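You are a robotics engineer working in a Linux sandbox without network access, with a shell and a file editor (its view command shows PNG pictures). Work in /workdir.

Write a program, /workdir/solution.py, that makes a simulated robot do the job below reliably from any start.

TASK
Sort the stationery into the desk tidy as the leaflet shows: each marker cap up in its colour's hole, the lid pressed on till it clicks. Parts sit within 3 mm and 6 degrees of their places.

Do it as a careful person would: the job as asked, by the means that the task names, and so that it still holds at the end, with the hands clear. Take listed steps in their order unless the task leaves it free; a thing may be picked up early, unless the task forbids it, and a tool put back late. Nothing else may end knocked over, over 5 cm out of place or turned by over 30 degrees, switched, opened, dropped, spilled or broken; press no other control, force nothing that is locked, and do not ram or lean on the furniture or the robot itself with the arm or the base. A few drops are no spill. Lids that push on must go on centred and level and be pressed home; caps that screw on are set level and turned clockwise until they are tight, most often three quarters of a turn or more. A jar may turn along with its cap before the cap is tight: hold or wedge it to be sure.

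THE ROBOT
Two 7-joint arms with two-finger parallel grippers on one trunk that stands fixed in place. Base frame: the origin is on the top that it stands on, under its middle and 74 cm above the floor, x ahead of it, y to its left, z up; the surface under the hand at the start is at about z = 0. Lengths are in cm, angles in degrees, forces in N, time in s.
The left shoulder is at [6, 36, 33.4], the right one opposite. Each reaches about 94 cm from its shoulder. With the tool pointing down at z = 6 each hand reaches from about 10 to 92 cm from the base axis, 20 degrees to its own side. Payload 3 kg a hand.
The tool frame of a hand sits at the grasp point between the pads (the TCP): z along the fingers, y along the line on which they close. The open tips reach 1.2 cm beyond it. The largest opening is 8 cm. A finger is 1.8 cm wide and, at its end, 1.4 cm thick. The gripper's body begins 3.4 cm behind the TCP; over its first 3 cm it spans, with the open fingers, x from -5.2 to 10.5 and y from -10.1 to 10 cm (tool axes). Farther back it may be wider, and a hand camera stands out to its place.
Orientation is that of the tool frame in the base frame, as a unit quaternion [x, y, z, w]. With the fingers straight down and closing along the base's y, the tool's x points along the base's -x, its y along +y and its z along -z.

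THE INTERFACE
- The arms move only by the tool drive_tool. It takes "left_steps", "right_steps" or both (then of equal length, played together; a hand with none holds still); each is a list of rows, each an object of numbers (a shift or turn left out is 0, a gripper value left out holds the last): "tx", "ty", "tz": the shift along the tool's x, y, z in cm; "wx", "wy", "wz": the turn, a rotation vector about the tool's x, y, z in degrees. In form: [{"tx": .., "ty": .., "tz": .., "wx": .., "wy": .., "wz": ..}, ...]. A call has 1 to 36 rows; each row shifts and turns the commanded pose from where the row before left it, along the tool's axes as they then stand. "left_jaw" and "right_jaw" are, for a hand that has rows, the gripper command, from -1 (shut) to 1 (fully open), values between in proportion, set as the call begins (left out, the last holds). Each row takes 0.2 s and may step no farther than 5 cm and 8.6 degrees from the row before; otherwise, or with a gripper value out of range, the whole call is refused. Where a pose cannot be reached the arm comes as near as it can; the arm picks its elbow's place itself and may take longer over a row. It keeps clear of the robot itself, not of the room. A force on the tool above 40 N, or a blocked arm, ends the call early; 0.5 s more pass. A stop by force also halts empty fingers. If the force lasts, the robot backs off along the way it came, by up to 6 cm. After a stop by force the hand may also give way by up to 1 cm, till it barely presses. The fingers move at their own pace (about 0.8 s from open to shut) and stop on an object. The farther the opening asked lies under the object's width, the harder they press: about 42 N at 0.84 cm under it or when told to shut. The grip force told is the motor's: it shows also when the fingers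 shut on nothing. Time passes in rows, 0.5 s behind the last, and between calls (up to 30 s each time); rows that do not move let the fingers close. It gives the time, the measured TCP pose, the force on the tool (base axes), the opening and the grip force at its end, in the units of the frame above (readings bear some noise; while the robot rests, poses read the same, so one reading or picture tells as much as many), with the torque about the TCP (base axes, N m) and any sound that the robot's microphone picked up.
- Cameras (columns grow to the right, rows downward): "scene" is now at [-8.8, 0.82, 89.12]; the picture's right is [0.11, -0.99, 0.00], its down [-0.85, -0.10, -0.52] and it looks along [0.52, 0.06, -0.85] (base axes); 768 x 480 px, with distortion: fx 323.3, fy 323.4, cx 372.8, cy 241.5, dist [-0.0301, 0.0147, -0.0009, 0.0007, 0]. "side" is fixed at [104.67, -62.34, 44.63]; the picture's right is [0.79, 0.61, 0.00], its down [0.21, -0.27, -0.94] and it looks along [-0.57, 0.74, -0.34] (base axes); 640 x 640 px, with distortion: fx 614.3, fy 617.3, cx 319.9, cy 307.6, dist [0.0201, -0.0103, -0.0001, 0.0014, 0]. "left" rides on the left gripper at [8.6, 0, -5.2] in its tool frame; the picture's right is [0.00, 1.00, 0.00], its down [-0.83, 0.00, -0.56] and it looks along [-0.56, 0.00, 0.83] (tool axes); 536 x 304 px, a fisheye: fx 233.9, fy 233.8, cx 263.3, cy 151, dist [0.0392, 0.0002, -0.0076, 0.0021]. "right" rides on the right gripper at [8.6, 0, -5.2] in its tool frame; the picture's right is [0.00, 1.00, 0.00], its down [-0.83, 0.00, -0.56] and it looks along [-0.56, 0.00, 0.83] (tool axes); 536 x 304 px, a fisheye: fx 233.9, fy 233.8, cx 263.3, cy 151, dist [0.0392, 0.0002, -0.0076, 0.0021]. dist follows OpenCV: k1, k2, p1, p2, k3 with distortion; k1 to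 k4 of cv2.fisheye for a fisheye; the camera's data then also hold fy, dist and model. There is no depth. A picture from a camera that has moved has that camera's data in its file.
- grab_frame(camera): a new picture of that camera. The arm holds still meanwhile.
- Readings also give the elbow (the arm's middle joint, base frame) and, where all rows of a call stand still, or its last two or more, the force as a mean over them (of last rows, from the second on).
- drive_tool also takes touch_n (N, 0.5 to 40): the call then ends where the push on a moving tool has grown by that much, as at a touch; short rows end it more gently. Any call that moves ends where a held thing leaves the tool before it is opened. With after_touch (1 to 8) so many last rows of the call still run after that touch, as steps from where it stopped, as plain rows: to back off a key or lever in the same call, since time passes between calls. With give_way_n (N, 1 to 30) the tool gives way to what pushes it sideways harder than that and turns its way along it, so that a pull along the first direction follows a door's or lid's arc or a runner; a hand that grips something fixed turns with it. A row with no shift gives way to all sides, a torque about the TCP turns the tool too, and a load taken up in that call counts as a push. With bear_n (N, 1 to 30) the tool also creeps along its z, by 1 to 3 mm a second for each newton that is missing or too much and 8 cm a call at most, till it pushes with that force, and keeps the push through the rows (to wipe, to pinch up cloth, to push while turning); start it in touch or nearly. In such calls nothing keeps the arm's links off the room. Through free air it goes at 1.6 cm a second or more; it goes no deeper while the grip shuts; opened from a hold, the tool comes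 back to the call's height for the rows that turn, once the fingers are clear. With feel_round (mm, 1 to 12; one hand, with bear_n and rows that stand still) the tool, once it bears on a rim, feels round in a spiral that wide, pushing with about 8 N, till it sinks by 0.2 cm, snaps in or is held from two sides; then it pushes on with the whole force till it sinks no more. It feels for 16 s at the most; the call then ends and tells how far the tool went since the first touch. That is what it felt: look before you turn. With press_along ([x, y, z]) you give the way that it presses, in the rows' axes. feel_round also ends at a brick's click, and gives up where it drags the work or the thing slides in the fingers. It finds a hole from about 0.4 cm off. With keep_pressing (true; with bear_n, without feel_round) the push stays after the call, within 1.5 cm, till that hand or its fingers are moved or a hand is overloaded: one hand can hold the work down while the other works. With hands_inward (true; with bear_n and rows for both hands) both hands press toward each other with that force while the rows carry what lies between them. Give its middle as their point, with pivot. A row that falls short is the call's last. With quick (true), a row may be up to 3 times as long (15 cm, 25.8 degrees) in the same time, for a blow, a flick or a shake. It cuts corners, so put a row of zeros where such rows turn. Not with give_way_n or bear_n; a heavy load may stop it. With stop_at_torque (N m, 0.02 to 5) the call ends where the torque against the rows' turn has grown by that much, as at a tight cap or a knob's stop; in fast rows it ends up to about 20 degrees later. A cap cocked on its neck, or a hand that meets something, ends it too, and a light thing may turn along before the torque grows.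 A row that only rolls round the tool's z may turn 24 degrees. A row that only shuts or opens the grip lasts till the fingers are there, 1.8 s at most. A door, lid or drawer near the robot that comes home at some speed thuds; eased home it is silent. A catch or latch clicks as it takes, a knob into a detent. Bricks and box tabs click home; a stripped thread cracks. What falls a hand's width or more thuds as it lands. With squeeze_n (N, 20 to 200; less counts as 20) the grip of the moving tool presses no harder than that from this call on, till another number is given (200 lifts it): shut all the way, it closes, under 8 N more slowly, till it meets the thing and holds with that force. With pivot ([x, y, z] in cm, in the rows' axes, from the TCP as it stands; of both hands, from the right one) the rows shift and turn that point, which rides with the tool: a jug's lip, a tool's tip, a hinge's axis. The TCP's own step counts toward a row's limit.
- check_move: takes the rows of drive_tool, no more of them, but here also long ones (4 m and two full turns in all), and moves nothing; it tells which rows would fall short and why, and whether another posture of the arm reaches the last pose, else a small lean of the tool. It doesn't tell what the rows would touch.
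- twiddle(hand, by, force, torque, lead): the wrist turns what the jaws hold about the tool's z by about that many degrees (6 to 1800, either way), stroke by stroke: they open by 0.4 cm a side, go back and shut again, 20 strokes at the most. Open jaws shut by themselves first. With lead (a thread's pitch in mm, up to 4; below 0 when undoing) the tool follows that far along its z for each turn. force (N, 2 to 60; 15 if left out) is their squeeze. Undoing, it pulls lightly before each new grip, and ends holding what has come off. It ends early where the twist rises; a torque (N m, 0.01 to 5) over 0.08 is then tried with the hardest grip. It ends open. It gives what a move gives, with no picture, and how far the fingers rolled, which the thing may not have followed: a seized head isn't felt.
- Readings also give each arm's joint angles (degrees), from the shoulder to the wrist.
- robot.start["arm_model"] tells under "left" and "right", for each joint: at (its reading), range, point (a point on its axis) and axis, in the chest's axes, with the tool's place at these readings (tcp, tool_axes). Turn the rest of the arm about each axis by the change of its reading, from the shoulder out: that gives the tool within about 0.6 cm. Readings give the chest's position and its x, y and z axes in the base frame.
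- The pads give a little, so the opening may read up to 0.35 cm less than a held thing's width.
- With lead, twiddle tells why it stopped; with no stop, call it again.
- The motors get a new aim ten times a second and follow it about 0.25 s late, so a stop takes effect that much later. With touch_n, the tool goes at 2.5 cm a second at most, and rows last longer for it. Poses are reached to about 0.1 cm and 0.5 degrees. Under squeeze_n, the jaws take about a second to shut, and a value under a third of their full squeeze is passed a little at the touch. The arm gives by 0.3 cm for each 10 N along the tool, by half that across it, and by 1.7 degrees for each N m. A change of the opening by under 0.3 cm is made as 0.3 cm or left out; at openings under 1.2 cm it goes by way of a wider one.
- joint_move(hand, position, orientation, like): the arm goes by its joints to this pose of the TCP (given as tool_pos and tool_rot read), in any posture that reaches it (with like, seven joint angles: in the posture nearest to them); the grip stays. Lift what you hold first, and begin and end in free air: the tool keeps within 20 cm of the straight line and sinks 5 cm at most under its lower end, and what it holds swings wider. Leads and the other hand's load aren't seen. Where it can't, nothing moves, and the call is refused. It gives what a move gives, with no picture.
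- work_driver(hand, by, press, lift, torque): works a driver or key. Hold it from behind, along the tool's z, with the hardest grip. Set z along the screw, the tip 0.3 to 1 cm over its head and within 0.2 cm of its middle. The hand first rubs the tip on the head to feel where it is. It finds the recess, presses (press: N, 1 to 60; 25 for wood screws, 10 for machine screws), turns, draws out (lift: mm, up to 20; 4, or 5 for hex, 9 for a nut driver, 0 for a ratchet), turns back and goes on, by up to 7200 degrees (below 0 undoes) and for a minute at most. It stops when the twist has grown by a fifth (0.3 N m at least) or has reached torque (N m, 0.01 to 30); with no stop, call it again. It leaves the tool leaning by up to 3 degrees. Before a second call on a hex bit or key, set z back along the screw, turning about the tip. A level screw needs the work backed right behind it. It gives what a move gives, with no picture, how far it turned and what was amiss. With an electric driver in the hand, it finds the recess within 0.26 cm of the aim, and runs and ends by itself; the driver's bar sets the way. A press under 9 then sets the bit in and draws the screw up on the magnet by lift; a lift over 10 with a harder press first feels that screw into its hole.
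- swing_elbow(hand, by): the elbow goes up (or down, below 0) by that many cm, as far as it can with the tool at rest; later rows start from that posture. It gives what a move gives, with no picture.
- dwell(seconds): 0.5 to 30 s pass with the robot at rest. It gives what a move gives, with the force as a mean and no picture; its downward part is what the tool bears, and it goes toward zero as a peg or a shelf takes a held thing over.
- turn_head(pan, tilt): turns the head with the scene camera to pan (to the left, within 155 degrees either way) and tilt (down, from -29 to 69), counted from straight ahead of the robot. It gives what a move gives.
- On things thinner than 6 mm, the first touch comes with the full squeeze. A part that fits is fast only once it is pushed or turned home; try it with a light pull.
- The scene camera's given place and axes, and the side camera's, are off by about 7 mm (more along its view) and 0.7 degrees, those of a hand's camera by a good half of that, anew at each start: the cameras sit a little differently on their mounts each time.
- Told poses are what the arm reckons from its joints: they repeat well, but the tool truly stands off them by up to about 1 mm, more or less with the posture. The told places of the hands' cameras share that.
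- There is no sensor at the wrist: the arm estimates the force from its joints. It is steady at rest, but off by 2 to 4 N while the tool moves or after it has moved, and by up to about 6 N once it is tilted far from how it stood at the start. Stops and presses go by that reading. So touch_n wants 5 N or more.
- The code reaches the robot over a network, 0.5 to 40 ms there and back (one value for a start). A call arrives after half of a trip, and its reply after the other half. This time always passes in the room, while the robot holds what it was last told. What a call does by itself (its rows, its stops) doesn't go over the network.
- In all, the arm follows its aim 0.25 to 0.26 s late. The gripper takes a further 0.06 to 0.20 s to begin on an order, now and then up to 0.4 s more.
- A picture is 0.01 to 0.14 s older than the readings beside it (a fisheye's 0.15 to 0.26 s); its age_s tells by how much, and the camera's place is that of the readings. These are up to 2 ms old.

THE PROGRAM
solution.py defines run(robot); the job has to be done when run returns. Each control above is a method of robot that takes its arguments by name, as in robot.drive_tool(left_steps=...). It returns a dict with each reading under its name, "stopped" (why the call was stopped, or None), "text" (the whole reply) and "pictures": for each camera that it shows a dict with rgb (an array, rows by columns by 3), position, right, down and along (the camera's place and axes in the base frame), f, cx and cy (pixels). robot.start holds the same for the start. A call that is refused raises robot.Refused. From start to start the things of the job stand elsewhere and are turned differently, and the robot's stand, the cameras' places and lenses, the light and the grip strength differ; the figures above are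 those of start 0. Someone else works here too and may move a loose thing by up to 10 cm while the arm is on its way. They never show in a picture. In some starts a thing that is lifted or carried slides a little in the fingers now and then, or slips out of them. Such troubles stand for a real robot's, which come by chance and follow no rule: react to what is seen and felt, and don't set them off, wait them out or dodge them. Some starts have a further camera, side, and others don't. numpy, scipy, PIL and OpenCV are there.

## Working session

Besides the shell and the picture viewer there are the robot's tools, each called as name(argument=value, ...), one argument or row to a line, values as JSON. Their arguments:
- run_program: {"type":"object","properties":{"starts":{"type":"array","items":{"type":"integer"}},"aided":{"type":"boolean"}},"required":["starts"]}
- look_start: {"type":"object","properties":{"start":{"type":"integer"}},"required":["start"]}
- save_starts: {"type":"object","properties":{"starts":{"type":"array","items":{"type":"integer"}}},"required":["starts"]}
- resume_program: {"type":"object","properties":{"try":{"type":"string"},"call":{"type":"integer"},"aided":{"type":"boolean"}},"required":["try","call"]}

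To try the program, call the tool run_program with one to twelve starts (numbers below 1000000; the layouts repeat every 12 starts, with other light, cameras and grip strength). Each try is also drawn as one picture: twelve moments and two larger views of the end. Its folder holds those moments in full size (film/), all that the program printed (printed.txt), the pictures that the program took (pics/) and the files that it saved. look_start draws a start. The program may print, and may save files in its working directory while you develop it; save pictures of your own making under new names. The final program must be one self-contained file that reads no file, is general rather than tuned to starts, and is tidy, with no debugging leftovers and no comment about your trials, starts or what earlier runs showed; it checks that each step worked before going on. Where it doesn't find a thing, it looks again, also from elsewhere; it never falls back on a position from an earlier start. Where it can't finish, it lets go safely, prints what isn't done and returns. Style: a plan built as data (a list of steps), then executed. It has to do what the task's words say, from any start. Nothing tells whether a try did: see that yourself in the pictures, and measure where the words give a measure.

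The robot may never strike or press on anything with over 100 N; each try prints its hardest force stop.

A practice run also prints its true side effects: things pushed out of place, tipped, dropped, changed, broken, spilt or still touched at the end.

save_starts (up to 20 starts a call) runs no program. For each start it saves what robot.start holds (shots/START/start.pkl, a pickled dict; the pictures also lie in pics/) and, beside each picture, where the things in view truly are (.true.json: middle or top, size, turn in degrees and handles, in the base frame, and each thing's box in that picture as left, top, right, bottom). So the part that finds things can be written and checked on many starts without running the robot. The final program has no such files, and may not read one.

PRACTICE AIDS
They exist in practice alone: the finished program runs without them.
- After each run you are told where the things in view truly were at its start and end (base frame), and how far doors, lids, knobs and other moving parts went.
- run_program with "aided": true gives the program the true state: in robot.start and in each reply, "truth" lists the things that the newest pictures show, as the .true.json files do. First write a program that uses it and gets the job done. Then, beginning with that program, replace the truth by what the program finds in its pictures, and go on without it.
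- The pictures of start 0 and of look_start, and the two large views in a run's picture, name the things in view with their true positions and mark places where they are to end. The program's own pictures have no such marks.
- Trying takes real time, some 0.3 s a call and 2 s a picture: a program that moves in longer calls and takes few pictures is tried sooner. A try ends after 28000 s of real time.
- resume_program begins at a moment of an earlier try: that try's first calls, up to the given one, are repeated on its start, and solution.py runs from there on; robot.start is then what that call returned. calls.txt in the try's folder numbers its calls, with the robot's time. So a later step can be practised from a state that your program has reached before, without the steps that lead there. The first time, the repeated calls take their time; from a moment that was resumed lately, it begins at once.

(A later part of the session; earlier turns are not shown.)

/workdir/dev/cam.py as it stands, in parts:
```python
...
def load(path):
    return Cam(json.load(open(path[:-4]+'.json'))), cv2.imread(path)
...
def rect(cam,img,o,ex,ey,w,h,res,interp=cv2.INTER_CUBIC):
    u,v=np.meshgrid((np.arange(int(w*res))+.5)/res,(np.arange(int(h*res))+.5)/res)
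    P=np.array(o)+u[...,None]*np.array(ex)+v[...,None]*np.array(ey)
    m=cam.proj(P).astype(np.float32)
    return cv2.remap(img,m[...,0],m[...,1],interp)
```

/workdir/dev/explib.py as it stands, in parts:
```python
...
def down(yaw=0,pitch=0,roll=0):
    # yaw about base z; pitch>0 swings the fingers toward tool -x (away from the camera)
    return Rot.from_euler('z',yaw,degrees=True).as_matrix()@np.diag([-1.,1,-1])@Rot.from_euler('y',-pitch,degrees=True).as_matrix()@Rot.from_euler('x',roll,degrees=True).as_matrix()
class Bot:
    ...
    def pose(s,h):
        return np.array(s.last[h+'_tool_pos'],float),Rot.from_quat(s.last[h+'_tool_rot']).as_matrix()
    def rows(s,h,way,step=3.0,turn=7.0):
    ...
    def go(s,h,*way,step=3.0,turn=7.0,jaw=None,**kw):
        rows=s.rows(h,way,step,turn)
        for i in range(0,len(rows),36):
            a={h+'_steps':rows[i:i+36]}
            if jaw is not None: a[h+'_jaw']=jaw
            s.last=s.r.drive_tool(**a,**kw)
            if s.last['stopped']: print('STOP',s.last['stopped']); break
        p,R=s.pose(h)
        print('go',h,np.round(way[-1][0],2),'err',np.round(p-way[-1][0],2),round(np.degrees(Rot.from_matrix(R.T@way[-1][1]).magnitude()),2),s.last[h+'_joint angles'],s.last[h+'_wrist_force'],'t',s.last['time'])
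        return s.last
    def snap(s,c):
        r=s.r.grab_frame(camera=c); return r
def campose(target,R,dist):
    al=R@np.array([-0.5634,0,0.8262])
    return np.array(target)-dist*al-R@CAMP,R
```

View /workdir/runs/002_start5/film.png

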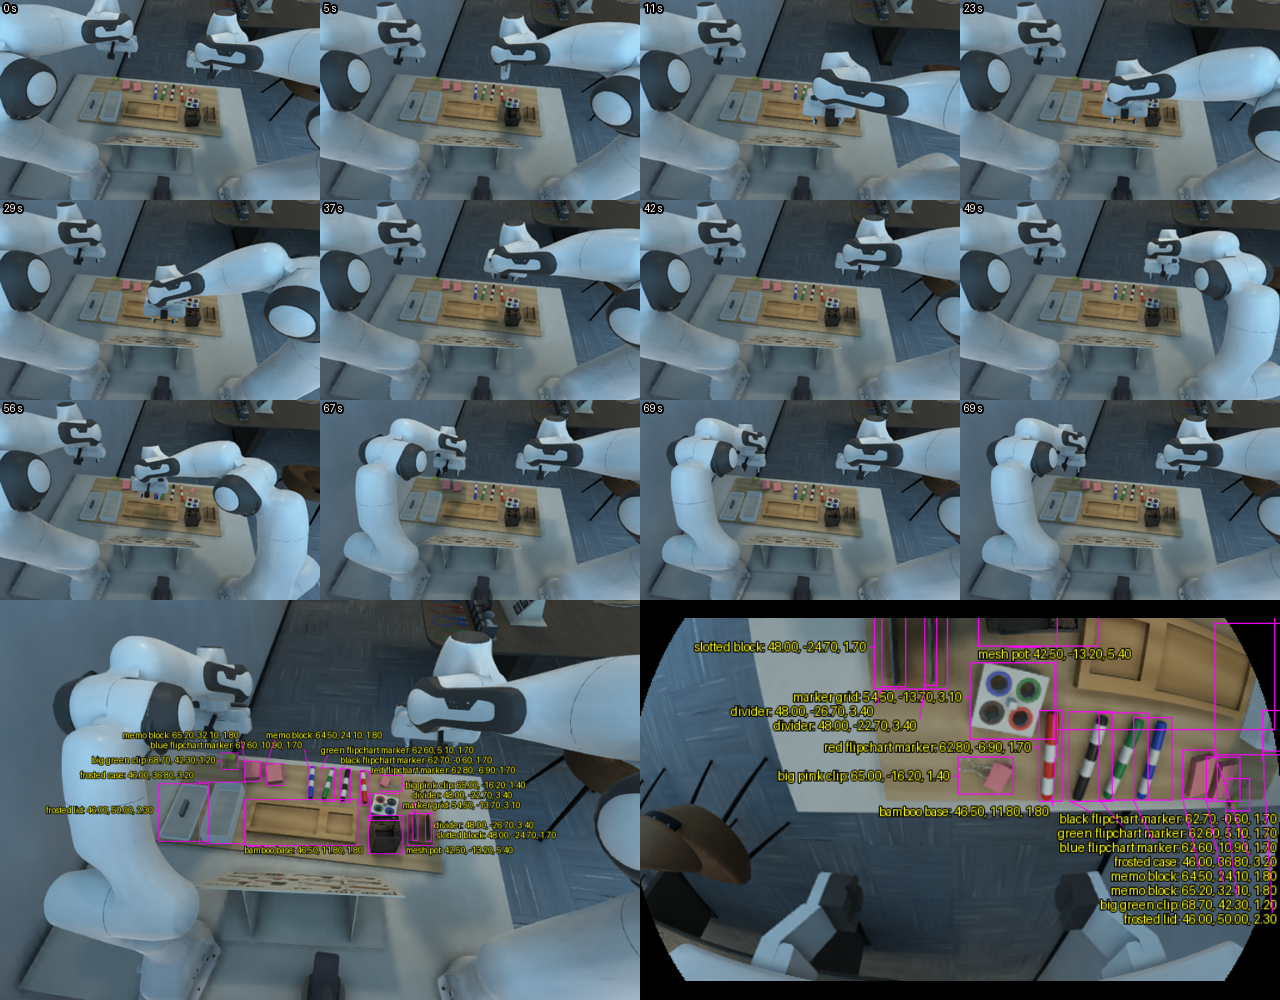

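```bash
cd /workdir/dev; cat > leaf.py <<'EOF'
from cam import *
import glob
fs=sorted(glob.glob('../runs/002_start5/pics/*_right.png'))[2:26]
n=np.array([0.863,0.08,0.5]); ey=np.array([-0.093,0.996,0]); up=np.cross(n,ey); c=np.array([22.2,7,13.3])
vu=[(9,-14),(9,-5),(9,5),(9,14),(1,14),(1,5),(1,-5),(1,-14),(-5,-14),(-5,-5),(-5,5),(-5,14)]
T={}
for k,(v,u) in enumerate(vu):
    ims=[]
    for f in fs[2*k:2*k+2]:
        cm,im=load(f)
        vv={9:8.5,1:0,-5:-8.5}[v]; uu={-14:-15,-5:-5,5:5,14:15}[u]
        ims.append(rect(cm,im,c+ey*(uu-6.5)+up*(vv+5.5),ey,-up,13,11,40,cv2.INTER_LANCZOS4).astype(np.float32))
    W=np.eye(2,3,dtype=np.float32)
    _,W=cv2.findTransformECC(ims[0].mean(2),ims[1].mean(2),W,cv2.MOTION_AFFINE)
    m=(ims[0]+cv2.warpAffine(ims[1],W,ims[0].shape[1::-1],flags=cv2.INTER_CUBIC+cv2.WARP_INVERSE_MAP,borderMode=cv2.BORDER_REPLICATE))/2
    m=m+0.8*(m-cv2.GaussianBlur(m,(0,0),3))
    T[v,u]=np.clip(m*1.3,0,255).astype(np.uint8)
cv2.imwrite('/tmp/a.png',np.vstack([np.hstack([T[v,u] for u in (-14,-5,5,14)]) for v in (9,1,-5)]))
EOF
python3 leaf.py
```

```text
(no output)
```

View /tmp/a.png

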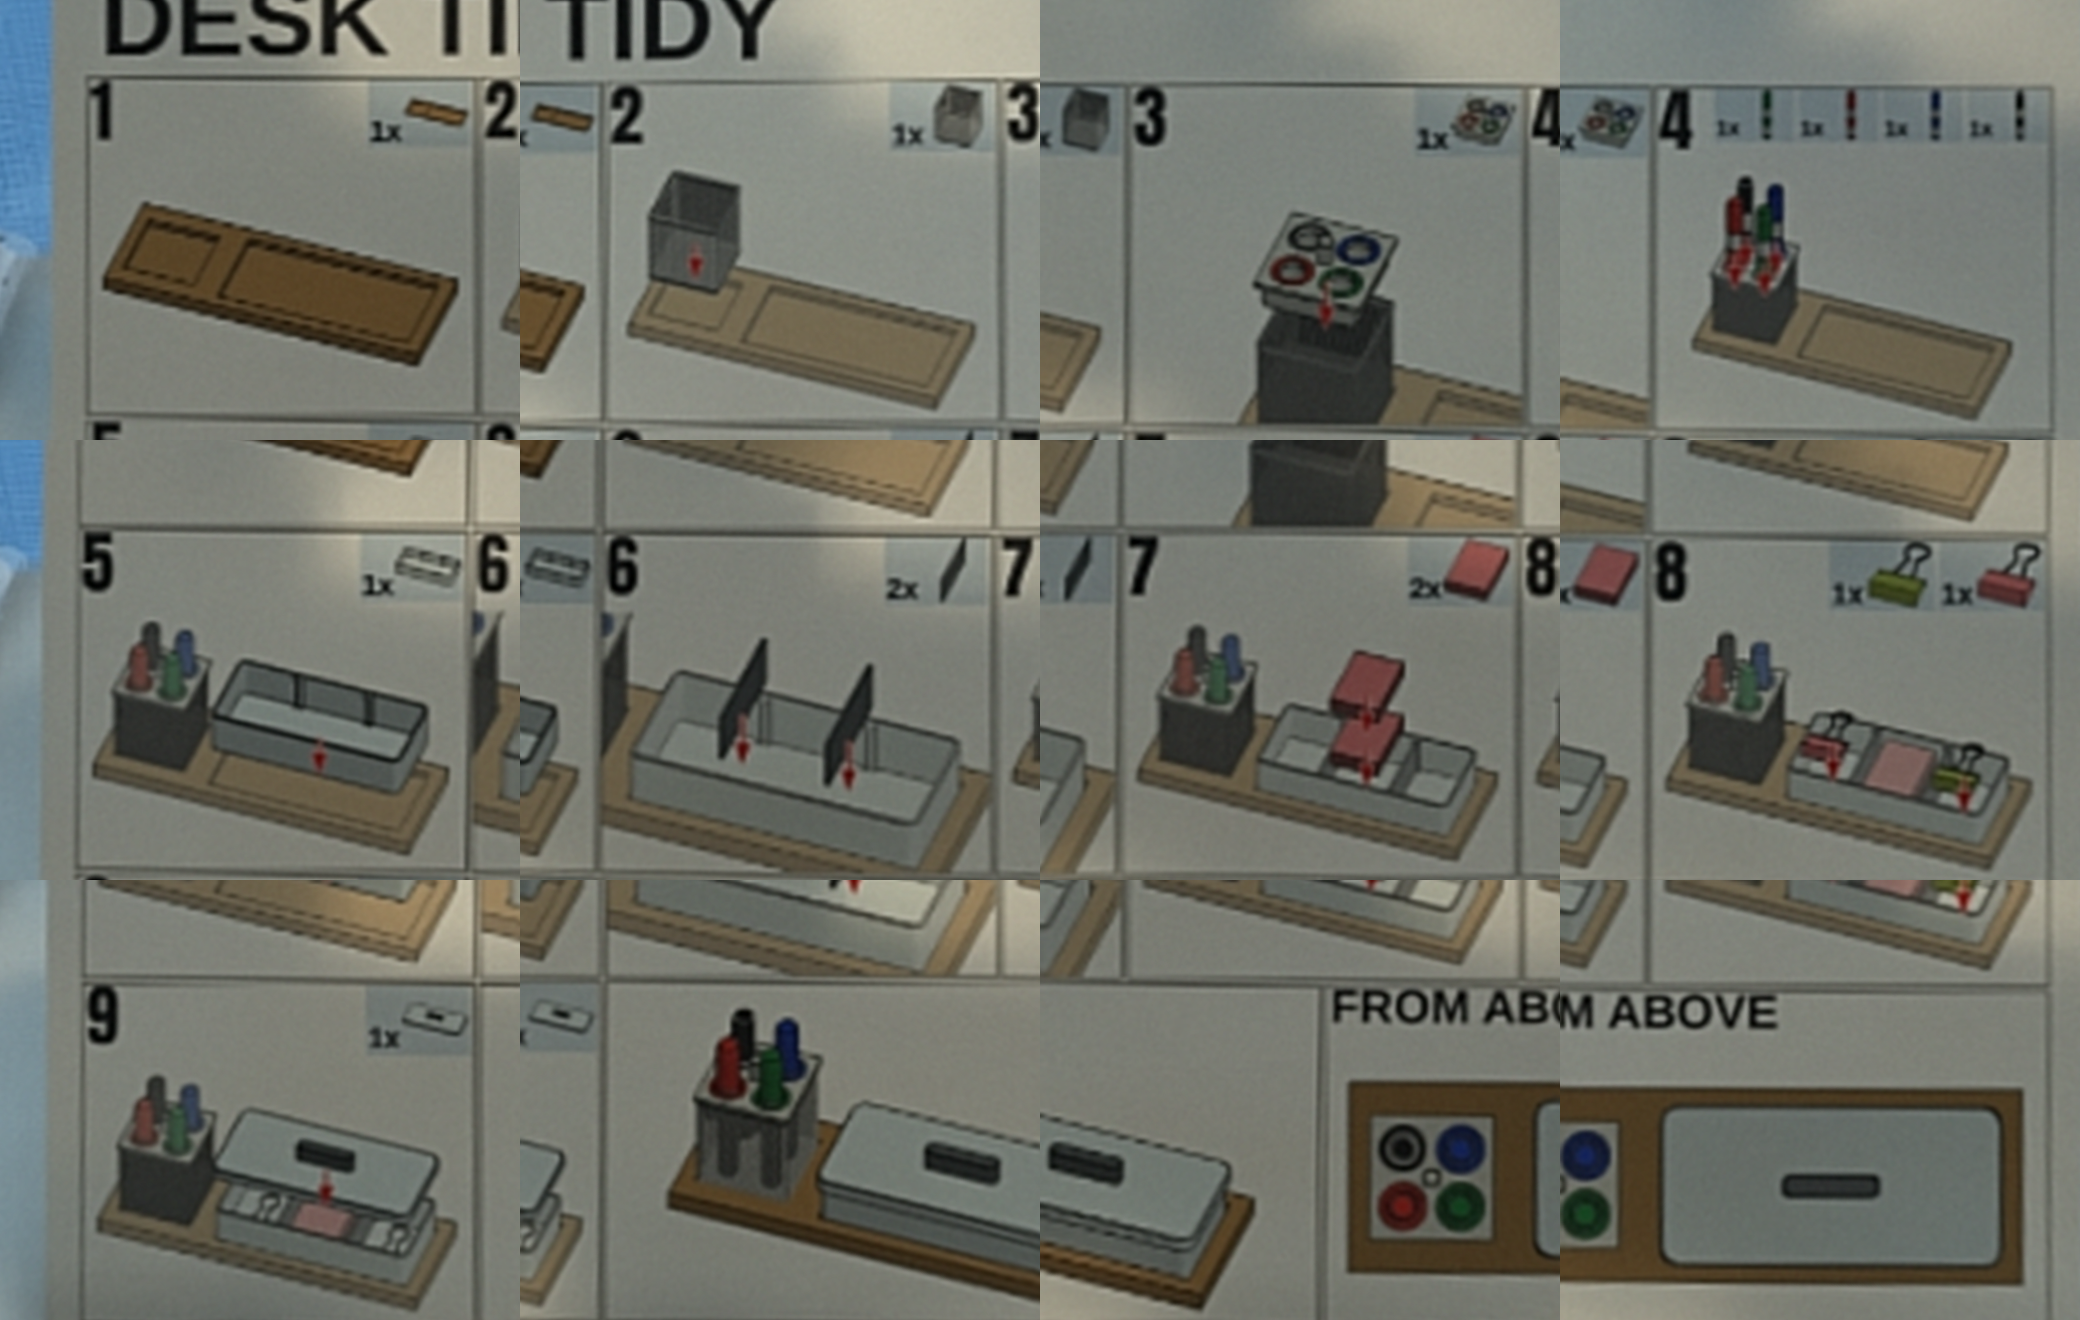

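```bash
cd /workdir/dev; cat > mont.py <<'EOF'
import sys,cv2,numpy as np
# usage: mont.py out scale cols crop(x0,y0,x1,y1|-) files...
out,sc,cols,crop=sys.argv[1],float(sys.argv[2]),int(sys.argv[3]),sys.argv[4]
ims=[]
for f in sys.argv[5:]:
    i=cv2.imread(f)
    if crop!='-':
        x0,y0,x1,y1=map(int,crop.split(',')); i=i[y0:y1,x0:x1]
    i=cv2.resize(i,None,fx=sc,fy=sc,interpolation=cv2.INTER_CUBIC if sc>1 else cv2.INTER_AREA)
    cv2.putText(i,f.split('/')[-1],(4,14),0,0.5,(0,255,255),1); ims.append(i)
h=max(i.shape[0] for i in ims); w=max(i.shape[1] for i in ims)
ims=[cv2.copyMakeBorder(i,0,h-i.shape[0],0,w-i.shape[1],0) for i in ims]
while len(ims)%cols: ims.append(np.zeros_like(ims[0]))
cv2.imwrite(out,np.vstack([np.hstack(ims[i:i+cols]) for i in range(0,len(ims),cols)]))
EOF
P=../runs/002_start5/pics; python3 mont.py /tmp/a.png 3 2 100,40,430,270 $P/063_right.png $P/065_right.png $P/067_right.png $P/070_right.png;  python3 mont.py /tmp/b.png 2 2 - $P/072_right.png $P/076_right.png $P/083_left.png $P/090_left.png;  python3 mont.py /tmp/c.png 3 2 100,0,430,304 $P/085_left.png $P/087_left.png
```

```text
(no output)
```

View /tmp/a.png

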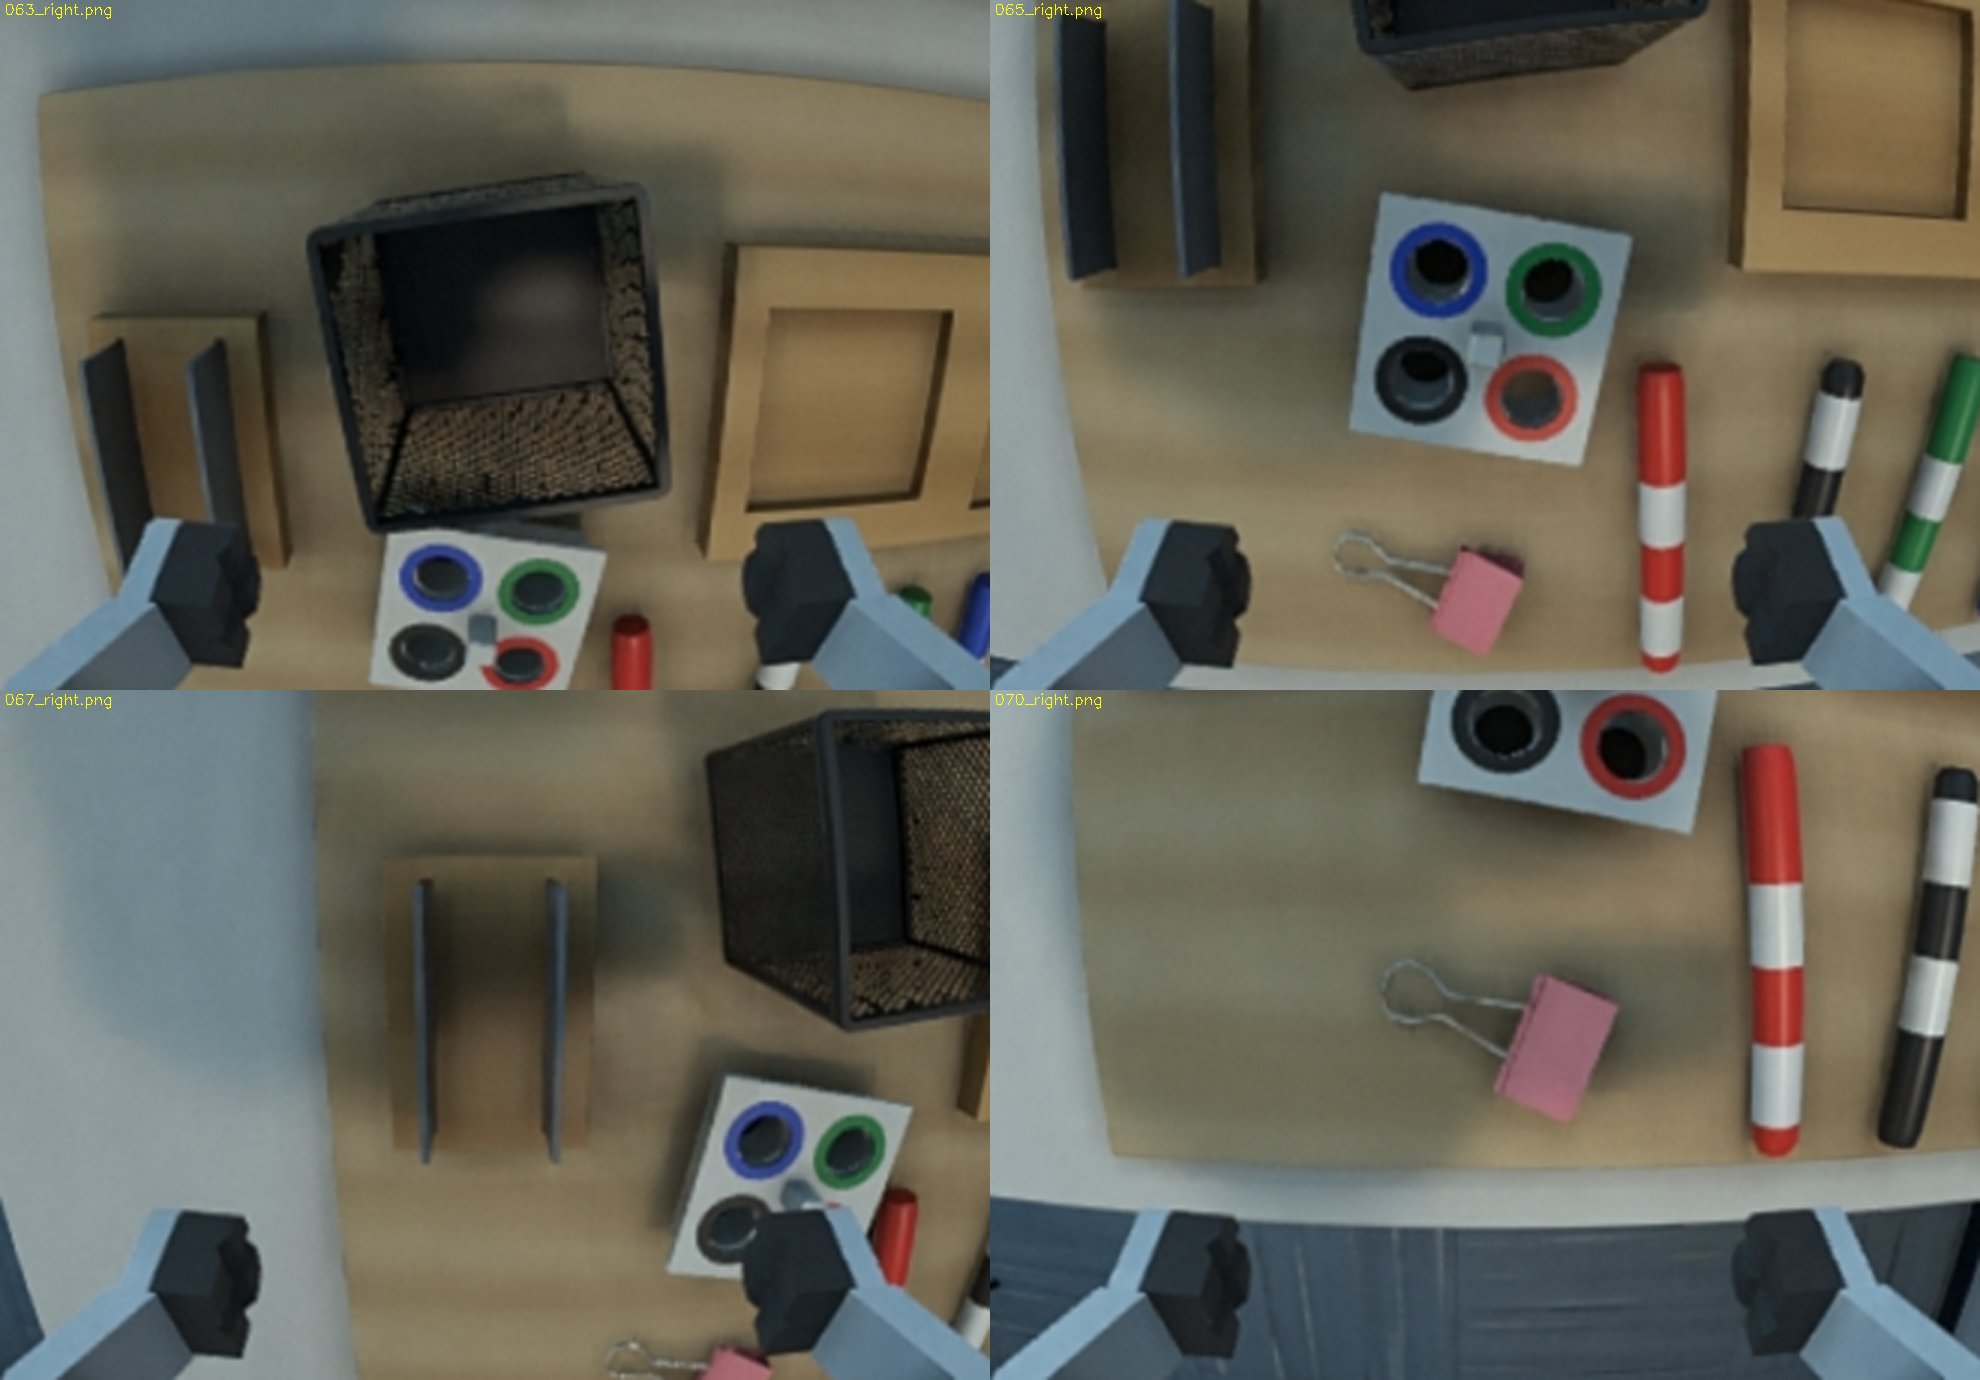

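View /tmp/b.png

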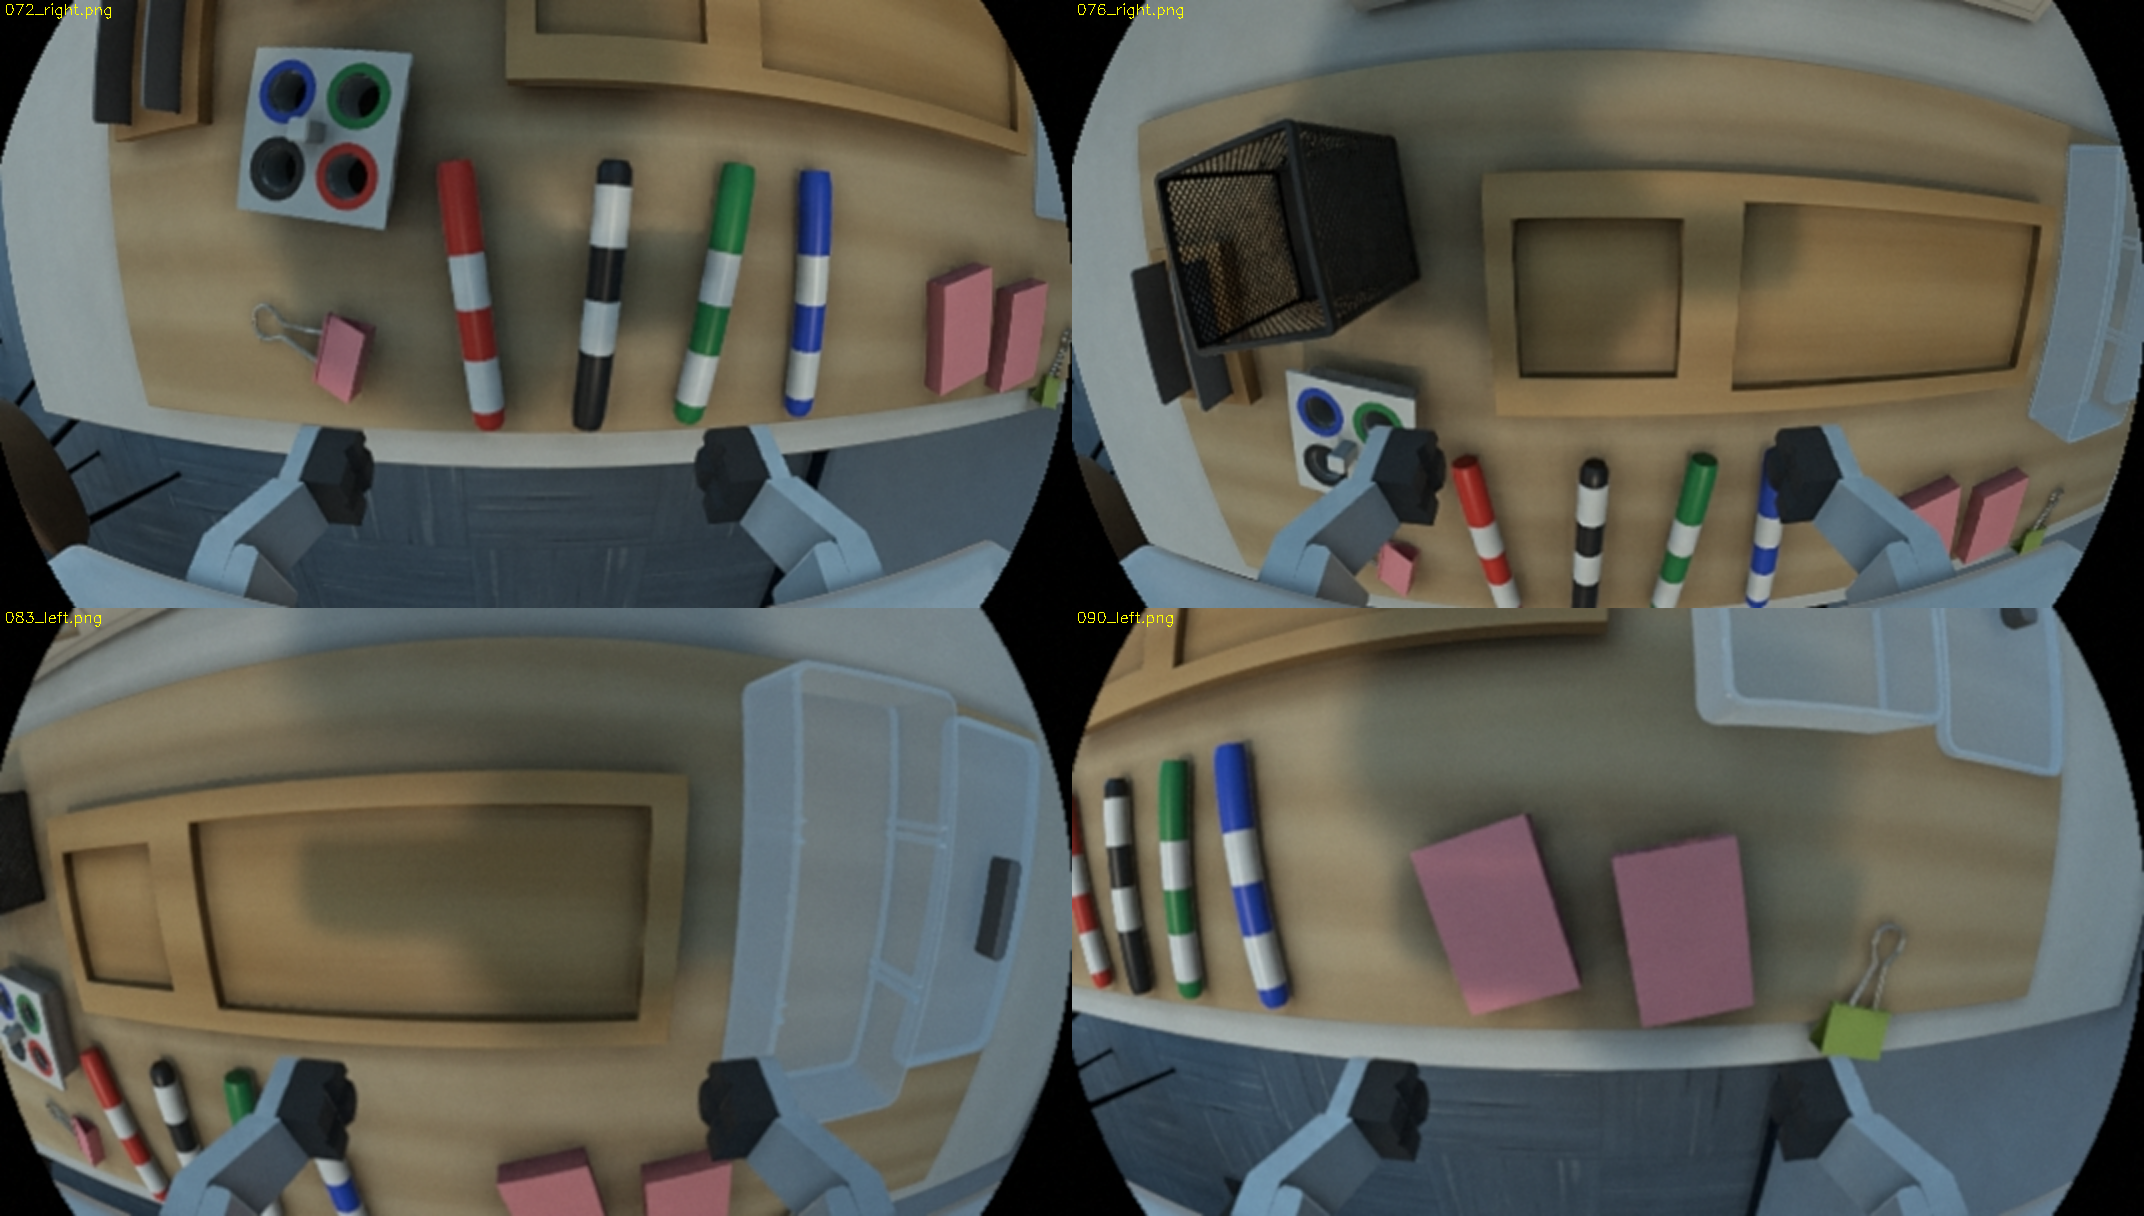

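View /tmp/c.png

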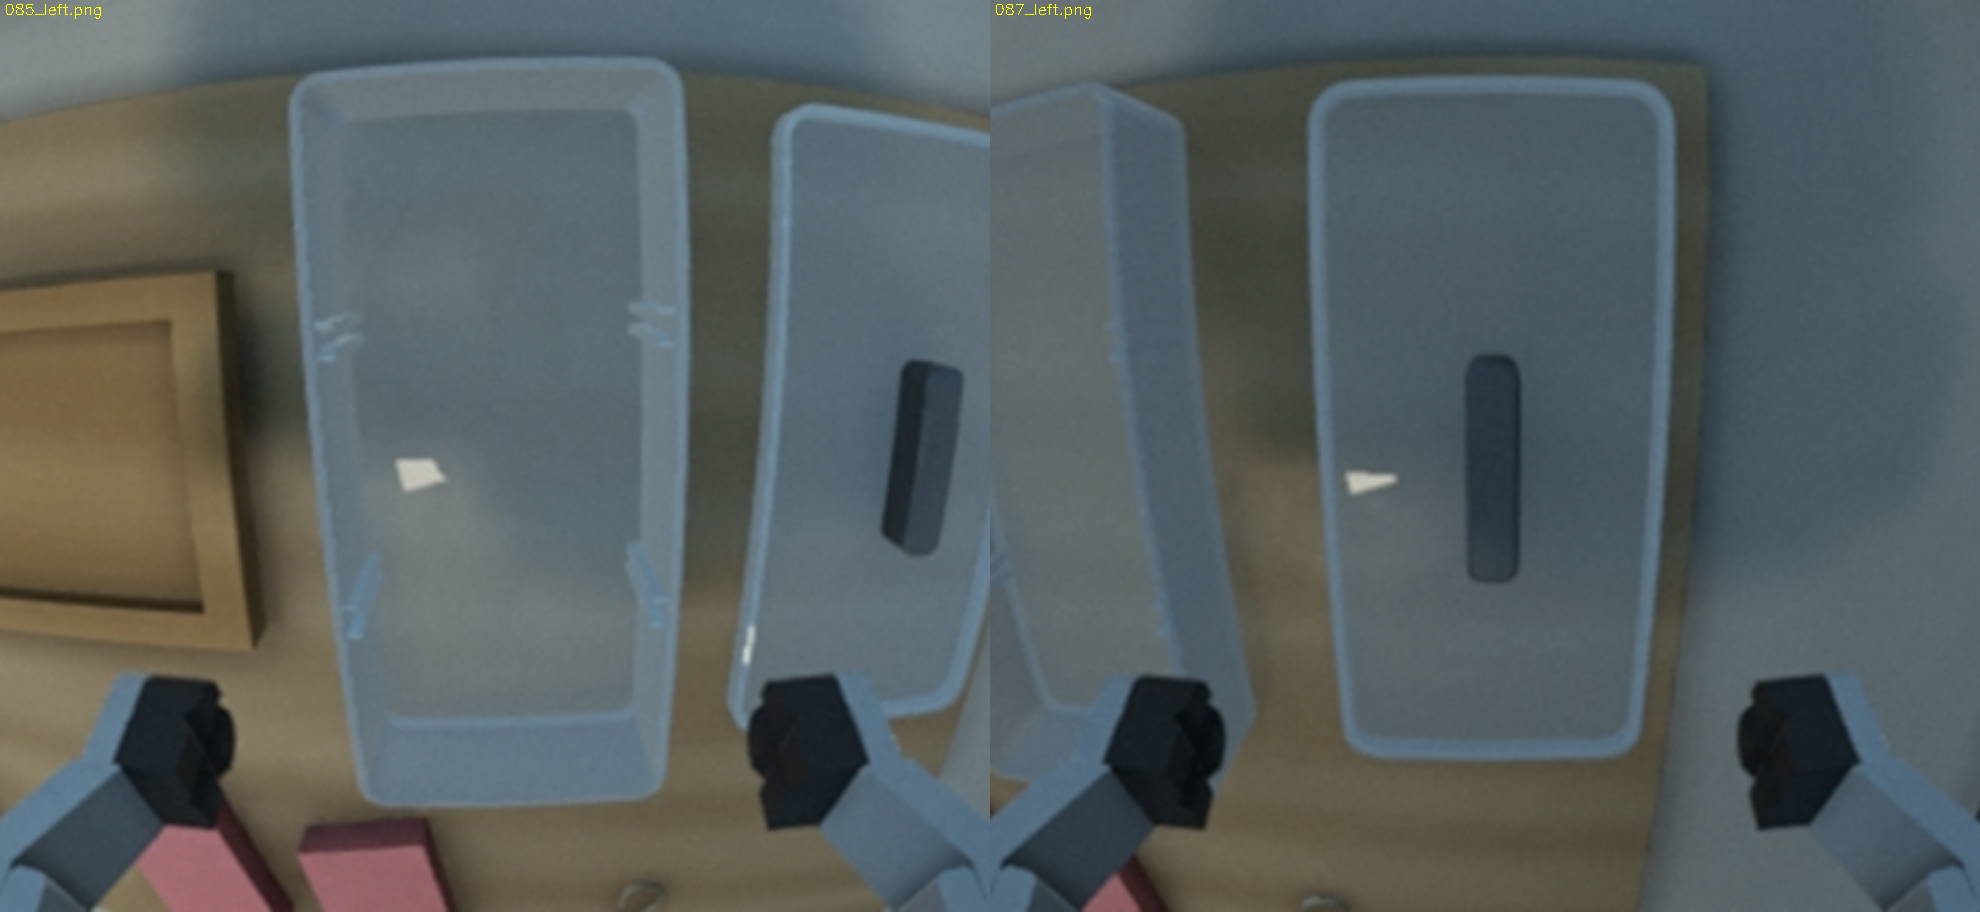

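```bash
cd /workdir; python3 - <<'EOF'
s=open('dev/explib.py').read()
s=s.replace("rows=s.rows(h,way,step,turn)\n","rows=s.rows(h,way,step,turn)+[{}]*kw.pop('rest',2)\n").replace("[{}]","[dict(tx=0)]")
open('dev/explib.py','w').write(s)
EOF
cat > dev/e2.py <<'EOF'
def run(robot):
    b=Bot(robot)
    def tour(h,views):
        for t,yaw,pitch,d in views:
            p,R=campose(t,down(yaw,pitch),d)
            p0,R0=b.pose(h); z=max(p[2],p0[2],17)
            b.go(h,([p0[0],p0[1],z],R0),([p[0],p[1],z],R),(p,R))
            b.snap(h)
    b.go('left',([55,45,32],down(0)))
    pot=(42.5,-13.2,7); grid=(54.5,-13.7,3); div=(48,-24.7,3.5); clip=(65,-16.2,1.6); mk=(62.7,-4,1.7); pk=(46.5,0.5,2)
    tour('right',[(pot,0,-30,17),(pot,0,5,19),(grid,0,-30,19),(div,0,-30,19),(div,0,10,19),(clip,0,-30,13.5),(mk,0,-30,14),(pk,0,-30,19),(pk,0,0,19),
      (pk,90,-25,20),(pot,90,10,20),(div,90,15,17),(div,90,-20,19),(clip,90,15,14),(clip,80,-25,14),(mk,90,0,15),(grid,90,25,21),
      (grid,170,25,16),(grid,170,0,15),(clip,160,25,14),(pk,170,0,18),(div,170,15,16),(pot,170,15,20),(pot,90,0,30),(pk,0,0,30),
      (pk,-80,0,20),(pot,-80,20,20),(grid,-80,20,17),(clip,-90,20,14),(pk,0,-20,30)])
    b.go('right',([55,-25,30],down(0)))
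    lp=(46.5,16,2); case=(46,36.8,4); lid=(46,50,2); memo=(64.8,28,2)
    tour('left',[(lp,0,-30,20),((46.5,23,2),0,-20,15),(case,0,-30,20),((42,36.8,4),0,-34,14.5),((50,36.8,4),0,-34,14.5),(lid,0,-30,19),(lid,0,10,19),(memo,0,-20,16),((68,42,1.5),0,-20,14),
       ((68,42,1.5),-80,10,14),(memo,-80,0,16),(lid,-90,10,17),(lid,-90,-30,18),(case,-90,-30,17),((42.5,34,4),-90,5,14.5),((49.5,34,4),-90,5,14.5),(lp,-90,0,20),(lp,0,0,28),
       (lp,90,0,20),(case,90,-30,17),((42.5,39.5,4),90,5,14.5),((49.5,39.5,4),90,5,14.5),(lid,90,10,19),(case,0,0,28)])
    # the left fingers, seen by the right camera
    b.go('left',([55,18,25],down(90)))
    b.go('right',([55,-15,30],down(90)))
    for jaw in (1,0,-1):
        b.go('left',([55,18,25],down(90)),jaw=jaw,rest=6); b.snap('left')
        b.go('right',campose((55,18,27),down(90,40),20)); b.snap('right')
    b.go('right',campose((55,10,27),down(90,40),25))
    b.go('left',([55,22,25],down(0)),jaw=0)
    b.go('right',campose((55,18,27),down(90,40),22)); b.snap('right')
    b.snap('side')
EOF
cat dev/explib.py dev/e2.py > solution.py
```

```text
(no output)
```

run_program(
  starts=[5],
)

```text
start 5: the program ran to its end; ended at 213 s after 129 calls; force stops 0; side effects: none; picture: runs/003_start5/film.png
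truly, at the start (base frame, cm): bamboo base middle [46.5, 11.8, 1.8], turned 90.0 degrees; mesh pot middle [42.5, -13.2, 5.4], turned 98.0 degrees; marker grid middle [54.5, -13.7, 3.1], turned 170.0 degrees; red flipchart marker middle [62.8, -6.9, 1.7], turned 96.0 degrees; black flipchart marker middle [62.7, -0.6, 1.7], turned -94.0 degrees; green flipchart marker middle [62.6, 5.1, 1.7], turned 83.0 degrees; blue flipchart marker middle [62.6, 10.9, 1.7], turned 94.0 degrees; frosted case middle [46.0, 36.8, 3.2], turned -178.0 degrees; divider middle [48.0, -26.7, 3.4], turned 90.0 degrees; memo block middle [64.5, 24.1, 1.8], turned -74.0 degrees; divider middle [48.0, -22.7, 3.4], turned 90.0 degrees; memo block middle [65.2, 32.1, 1.8], turned 101.0 degrees; big pink clip middle [65.0, -16.2, 1.4], turned 160.0 degrees; big green clip middle [68.7, 42.3, 1.2], turned 75.0 degrees; frosted lid middle [46.0, 50.0, 2.3], turned -180.0 degrees; slotted block middle [48.0, -24.7, 1.7], turned 90.0 degrees
truly, at the end (base frame, cm): bamboo base middle [46.5, 11.8, 1.8], turned 90.0 degrees; mesh pot middle [42.5, -13.2, 5.4], turned 98.0 degrees; marker grid middle [54.5, -13.7, 3.1], turned 170.0 degrees; red flipchart marker middle [62.8, -6.9, 1.7], turned 96.0 degrees; black flipchart marker middle [62.7, -0.6, 1.7], turned -94.0 degrees; green flipchart marker middle [62.6, 5.1, 1.7], turned 83.0 degrees; blue flipchart marker middle [62.6, 10.9, 1.7], turned 94.0 degrees; frosted case middle [46.0, 36.8, 3.2], turned -178.0 degrees; divider middle [48.0, -26.7, 3.4], turned 90.0 degrees; memo block middle [64.5, 24.1, 1.8], turned -74.0 degrees; divider middle [48.0, -22.7, 3.4], turned 90.0 degrees; memo block middle [65.2, 32.1, 1.8], turned 101.0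 degrees; big pink clip middle [65.0, -16.2, 1.4], turned 160.0 degrees; big green clip middle [68.7, 42.3, 1.2], turned 75.0 degrees; frosted lid middle [46.0, 50.0, 2.3], turned -180.0 degrees; stationery board middle [52.5, 12.8, 0.5], turned 90.0 degrees
left [49.5  34.16 10.79] err [-0.01 -0.03 -0.02] 0.34 [-10.9, 7.6, 12.6, 149.7, 8.1, 23.0, -96.2] [-0.8, 0.3, 0.8] t 159.0
go left [46.5  18.67 13.32] err [0.06 0.   0.09] 0.36 [-1.1, 4.0, 23.7, 148.9, -2.9, 27.3, -64.7] [0.1, 0.3, 1.2] t 162.1
go left [39.32 16.   19.93] err [-0.01  0.11 -0.03] 0.34 [-6.1, -18.2, 39.5, 156.5, 18.0, 39.1, 17.7] [0.5, 1.4, 0.2] t 166.5
go left [46.5  13.33 13.32] err [-0.03 -0.09  0.03] 0.26 [-72.3, -30.5, 105.7, 140.9, 48.4, 41.1, 85.4] [0.6, 1.1, 1.1] t 171.4
go left [46.   40.38 12.15] err [-0.03  0.03 -0.07] 0.36 [-67.9, 8.3, 52.7, 149.2, 36.7, 40.1, 43.8] [-1.3, 1.0, 0.7] t 175.2
go left [42.5  39.34 10.79] err [-0.04 -0.06 -0.05] 0.44 [-87.4, -18.3, 94.0, 160.7, 36.2, 22.5, 62.5] [0.6, 1.2, 1.0] t 178.3
go left [49.5  39.34 10.79] err [0.06 0.01 0.05] 0.16 [-110.6, -22.1, 114.0, 147.9, 35.0, 27.5, 63.0] [0.3, 1.1, 1.2] t 181.1
go left [46.   46.1  11.97] err [-0.08 -0.04  0.01] 0.18 [-106.3, -18.4, 101.6, 154.9, 21.7, 21.9, 65.8] [-0.2, 0.6, 0.4] t 183.6
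go left [38.82 36.8  21.93] err [0.06 0.09 0.07] 0.41 [-32.8, -34.1, 35.3, 164.7, 26.3, 47.6, -20.9] [0.2, 1.9, 0.0] t 188.2
go left [55 18 25] err [ 0.   -0.01  0.  ] 0.27 [-75.4, -23.0, 92.6, 128.5, 28.9, 53.9, 89.6] [-0.7, 1.1, 0.8] t 191.7
go right [ 55 -15  30] err [ 0.05  0.08 -0.12] 0.66 [-65.0, 16.6, 92.1, 123.2, -20.0, 59.4, -51.9] [0.1, 1.0, -0.5] t 195.2
go left [55 18 25] err [-0.02  0.02  0.  ] 0.27 [-75.4, -23.0, 92.5, 128.5, 28.9, 53.9, 89.5] [-0.6, 0.9, 1.0] t 197.1
go right [55.    8.68 33.96] err [-0.1  -0.04  0.09] 0.26 [-33.6, 38.2, 79.7, 115.3, -10.3, 30.7, -48.1] [1.3, -2.3, -1.3] t 199.7
go left [55 18 25] err [-0.01 -0.02  0.  ] 0.5 [-76.1, -23.3, 93.2, 127.9, 28.6, 54.8, 89.8] [-0.7, 0.2, 0.4] t 201.6
go right [55.    8.68 33.96] err [-0.04 -0.02  0.06] 0.26 [-33.4, 38.2, 79.6, 115.1, -10.3, 30.8, -48.2] [0.9, -2.9, -1.0] t 202.8
go left [55 18 25] err [ 0.01 -0.01  0.  ] 0.4 [-75.5, -22.9, 92.7, 128.5, 28.8, 53.9, 89.3] [-0.8, 0.6, 0.3] t 204.7
go right [55.    8.68 33.96] err [ 0.08 -0.02 -0.03] 0.47 [-33.0, 37.7, 79.0, 115.0, -10.4, 30.8, -47.6] [1.1, -1.5, -0.4] t 205.9
go right [55.   -4.14 35.31] err [0.05 0.03 0.02] 0.27 [-61.7, 41.3, 95.7, 126.3, -10.1, 37.0, -55.3] [1.3, -0.7, -0.5] t 207.8
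go left [55 22 25] err [ 0.06  0.03 -0.04] 0.43 [-71.7, -5.0, 87.2, 131.7, 6.3, 49.1, 11.5] [-0.6, 0.0, -1.0] t 211.3
go right [55.    6.75 34.5 ] err [-0.07 -0.07  0.01] 0.22 [-38.3, 37.8, 82.7, 117.2, -9.5, 31.7, -49.5] [1.6, -1.2, -0.6] t 213.1
```

save_starts(
  starts=[12,13,17,19,22,29,100005,500007],
)

```text
shots/12: start.pkl, pics/000_scene.true.json, pics/000_right.true.json, pics/000_left.true.json, pics/000_side.true.json
shots/13: start.pkl, pics/000_scene.true.json, pics/000_right.true.json, pics/000_left.true.json, pics/000_side.true.json
shots/17: start.pkl, pics/000_scene.true.json, pics/000_right.true.json, pics/000_left.true.json, pics/000_side.true.json
shots/19: start.pkl, pics/000_scene.true.json, pics/000_right.true.json, pics/000_left.true.json, pics/000_side.true.json
shots/22: start.pkl, pics/000_scene.true.json, pics/000_right.true.json, pics/000_left.true.json, pics/000_side.true.json
shots/29: start.pkl, pics/000_scene.true.json, pics/000_right.true.json, pics/000_left.true.json, pics/000_side.true.json
shots/100005: start.pkl, pics/000_scene.true.json, pics/000_right.true.json, pics/000_left.true.json, pics/000_side.true.json
shots/500007: start.pkl, pics/000_scene.true.json, pics/000_right.true.json, pics/000_left.true.json, pics/000_side.true.json
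```

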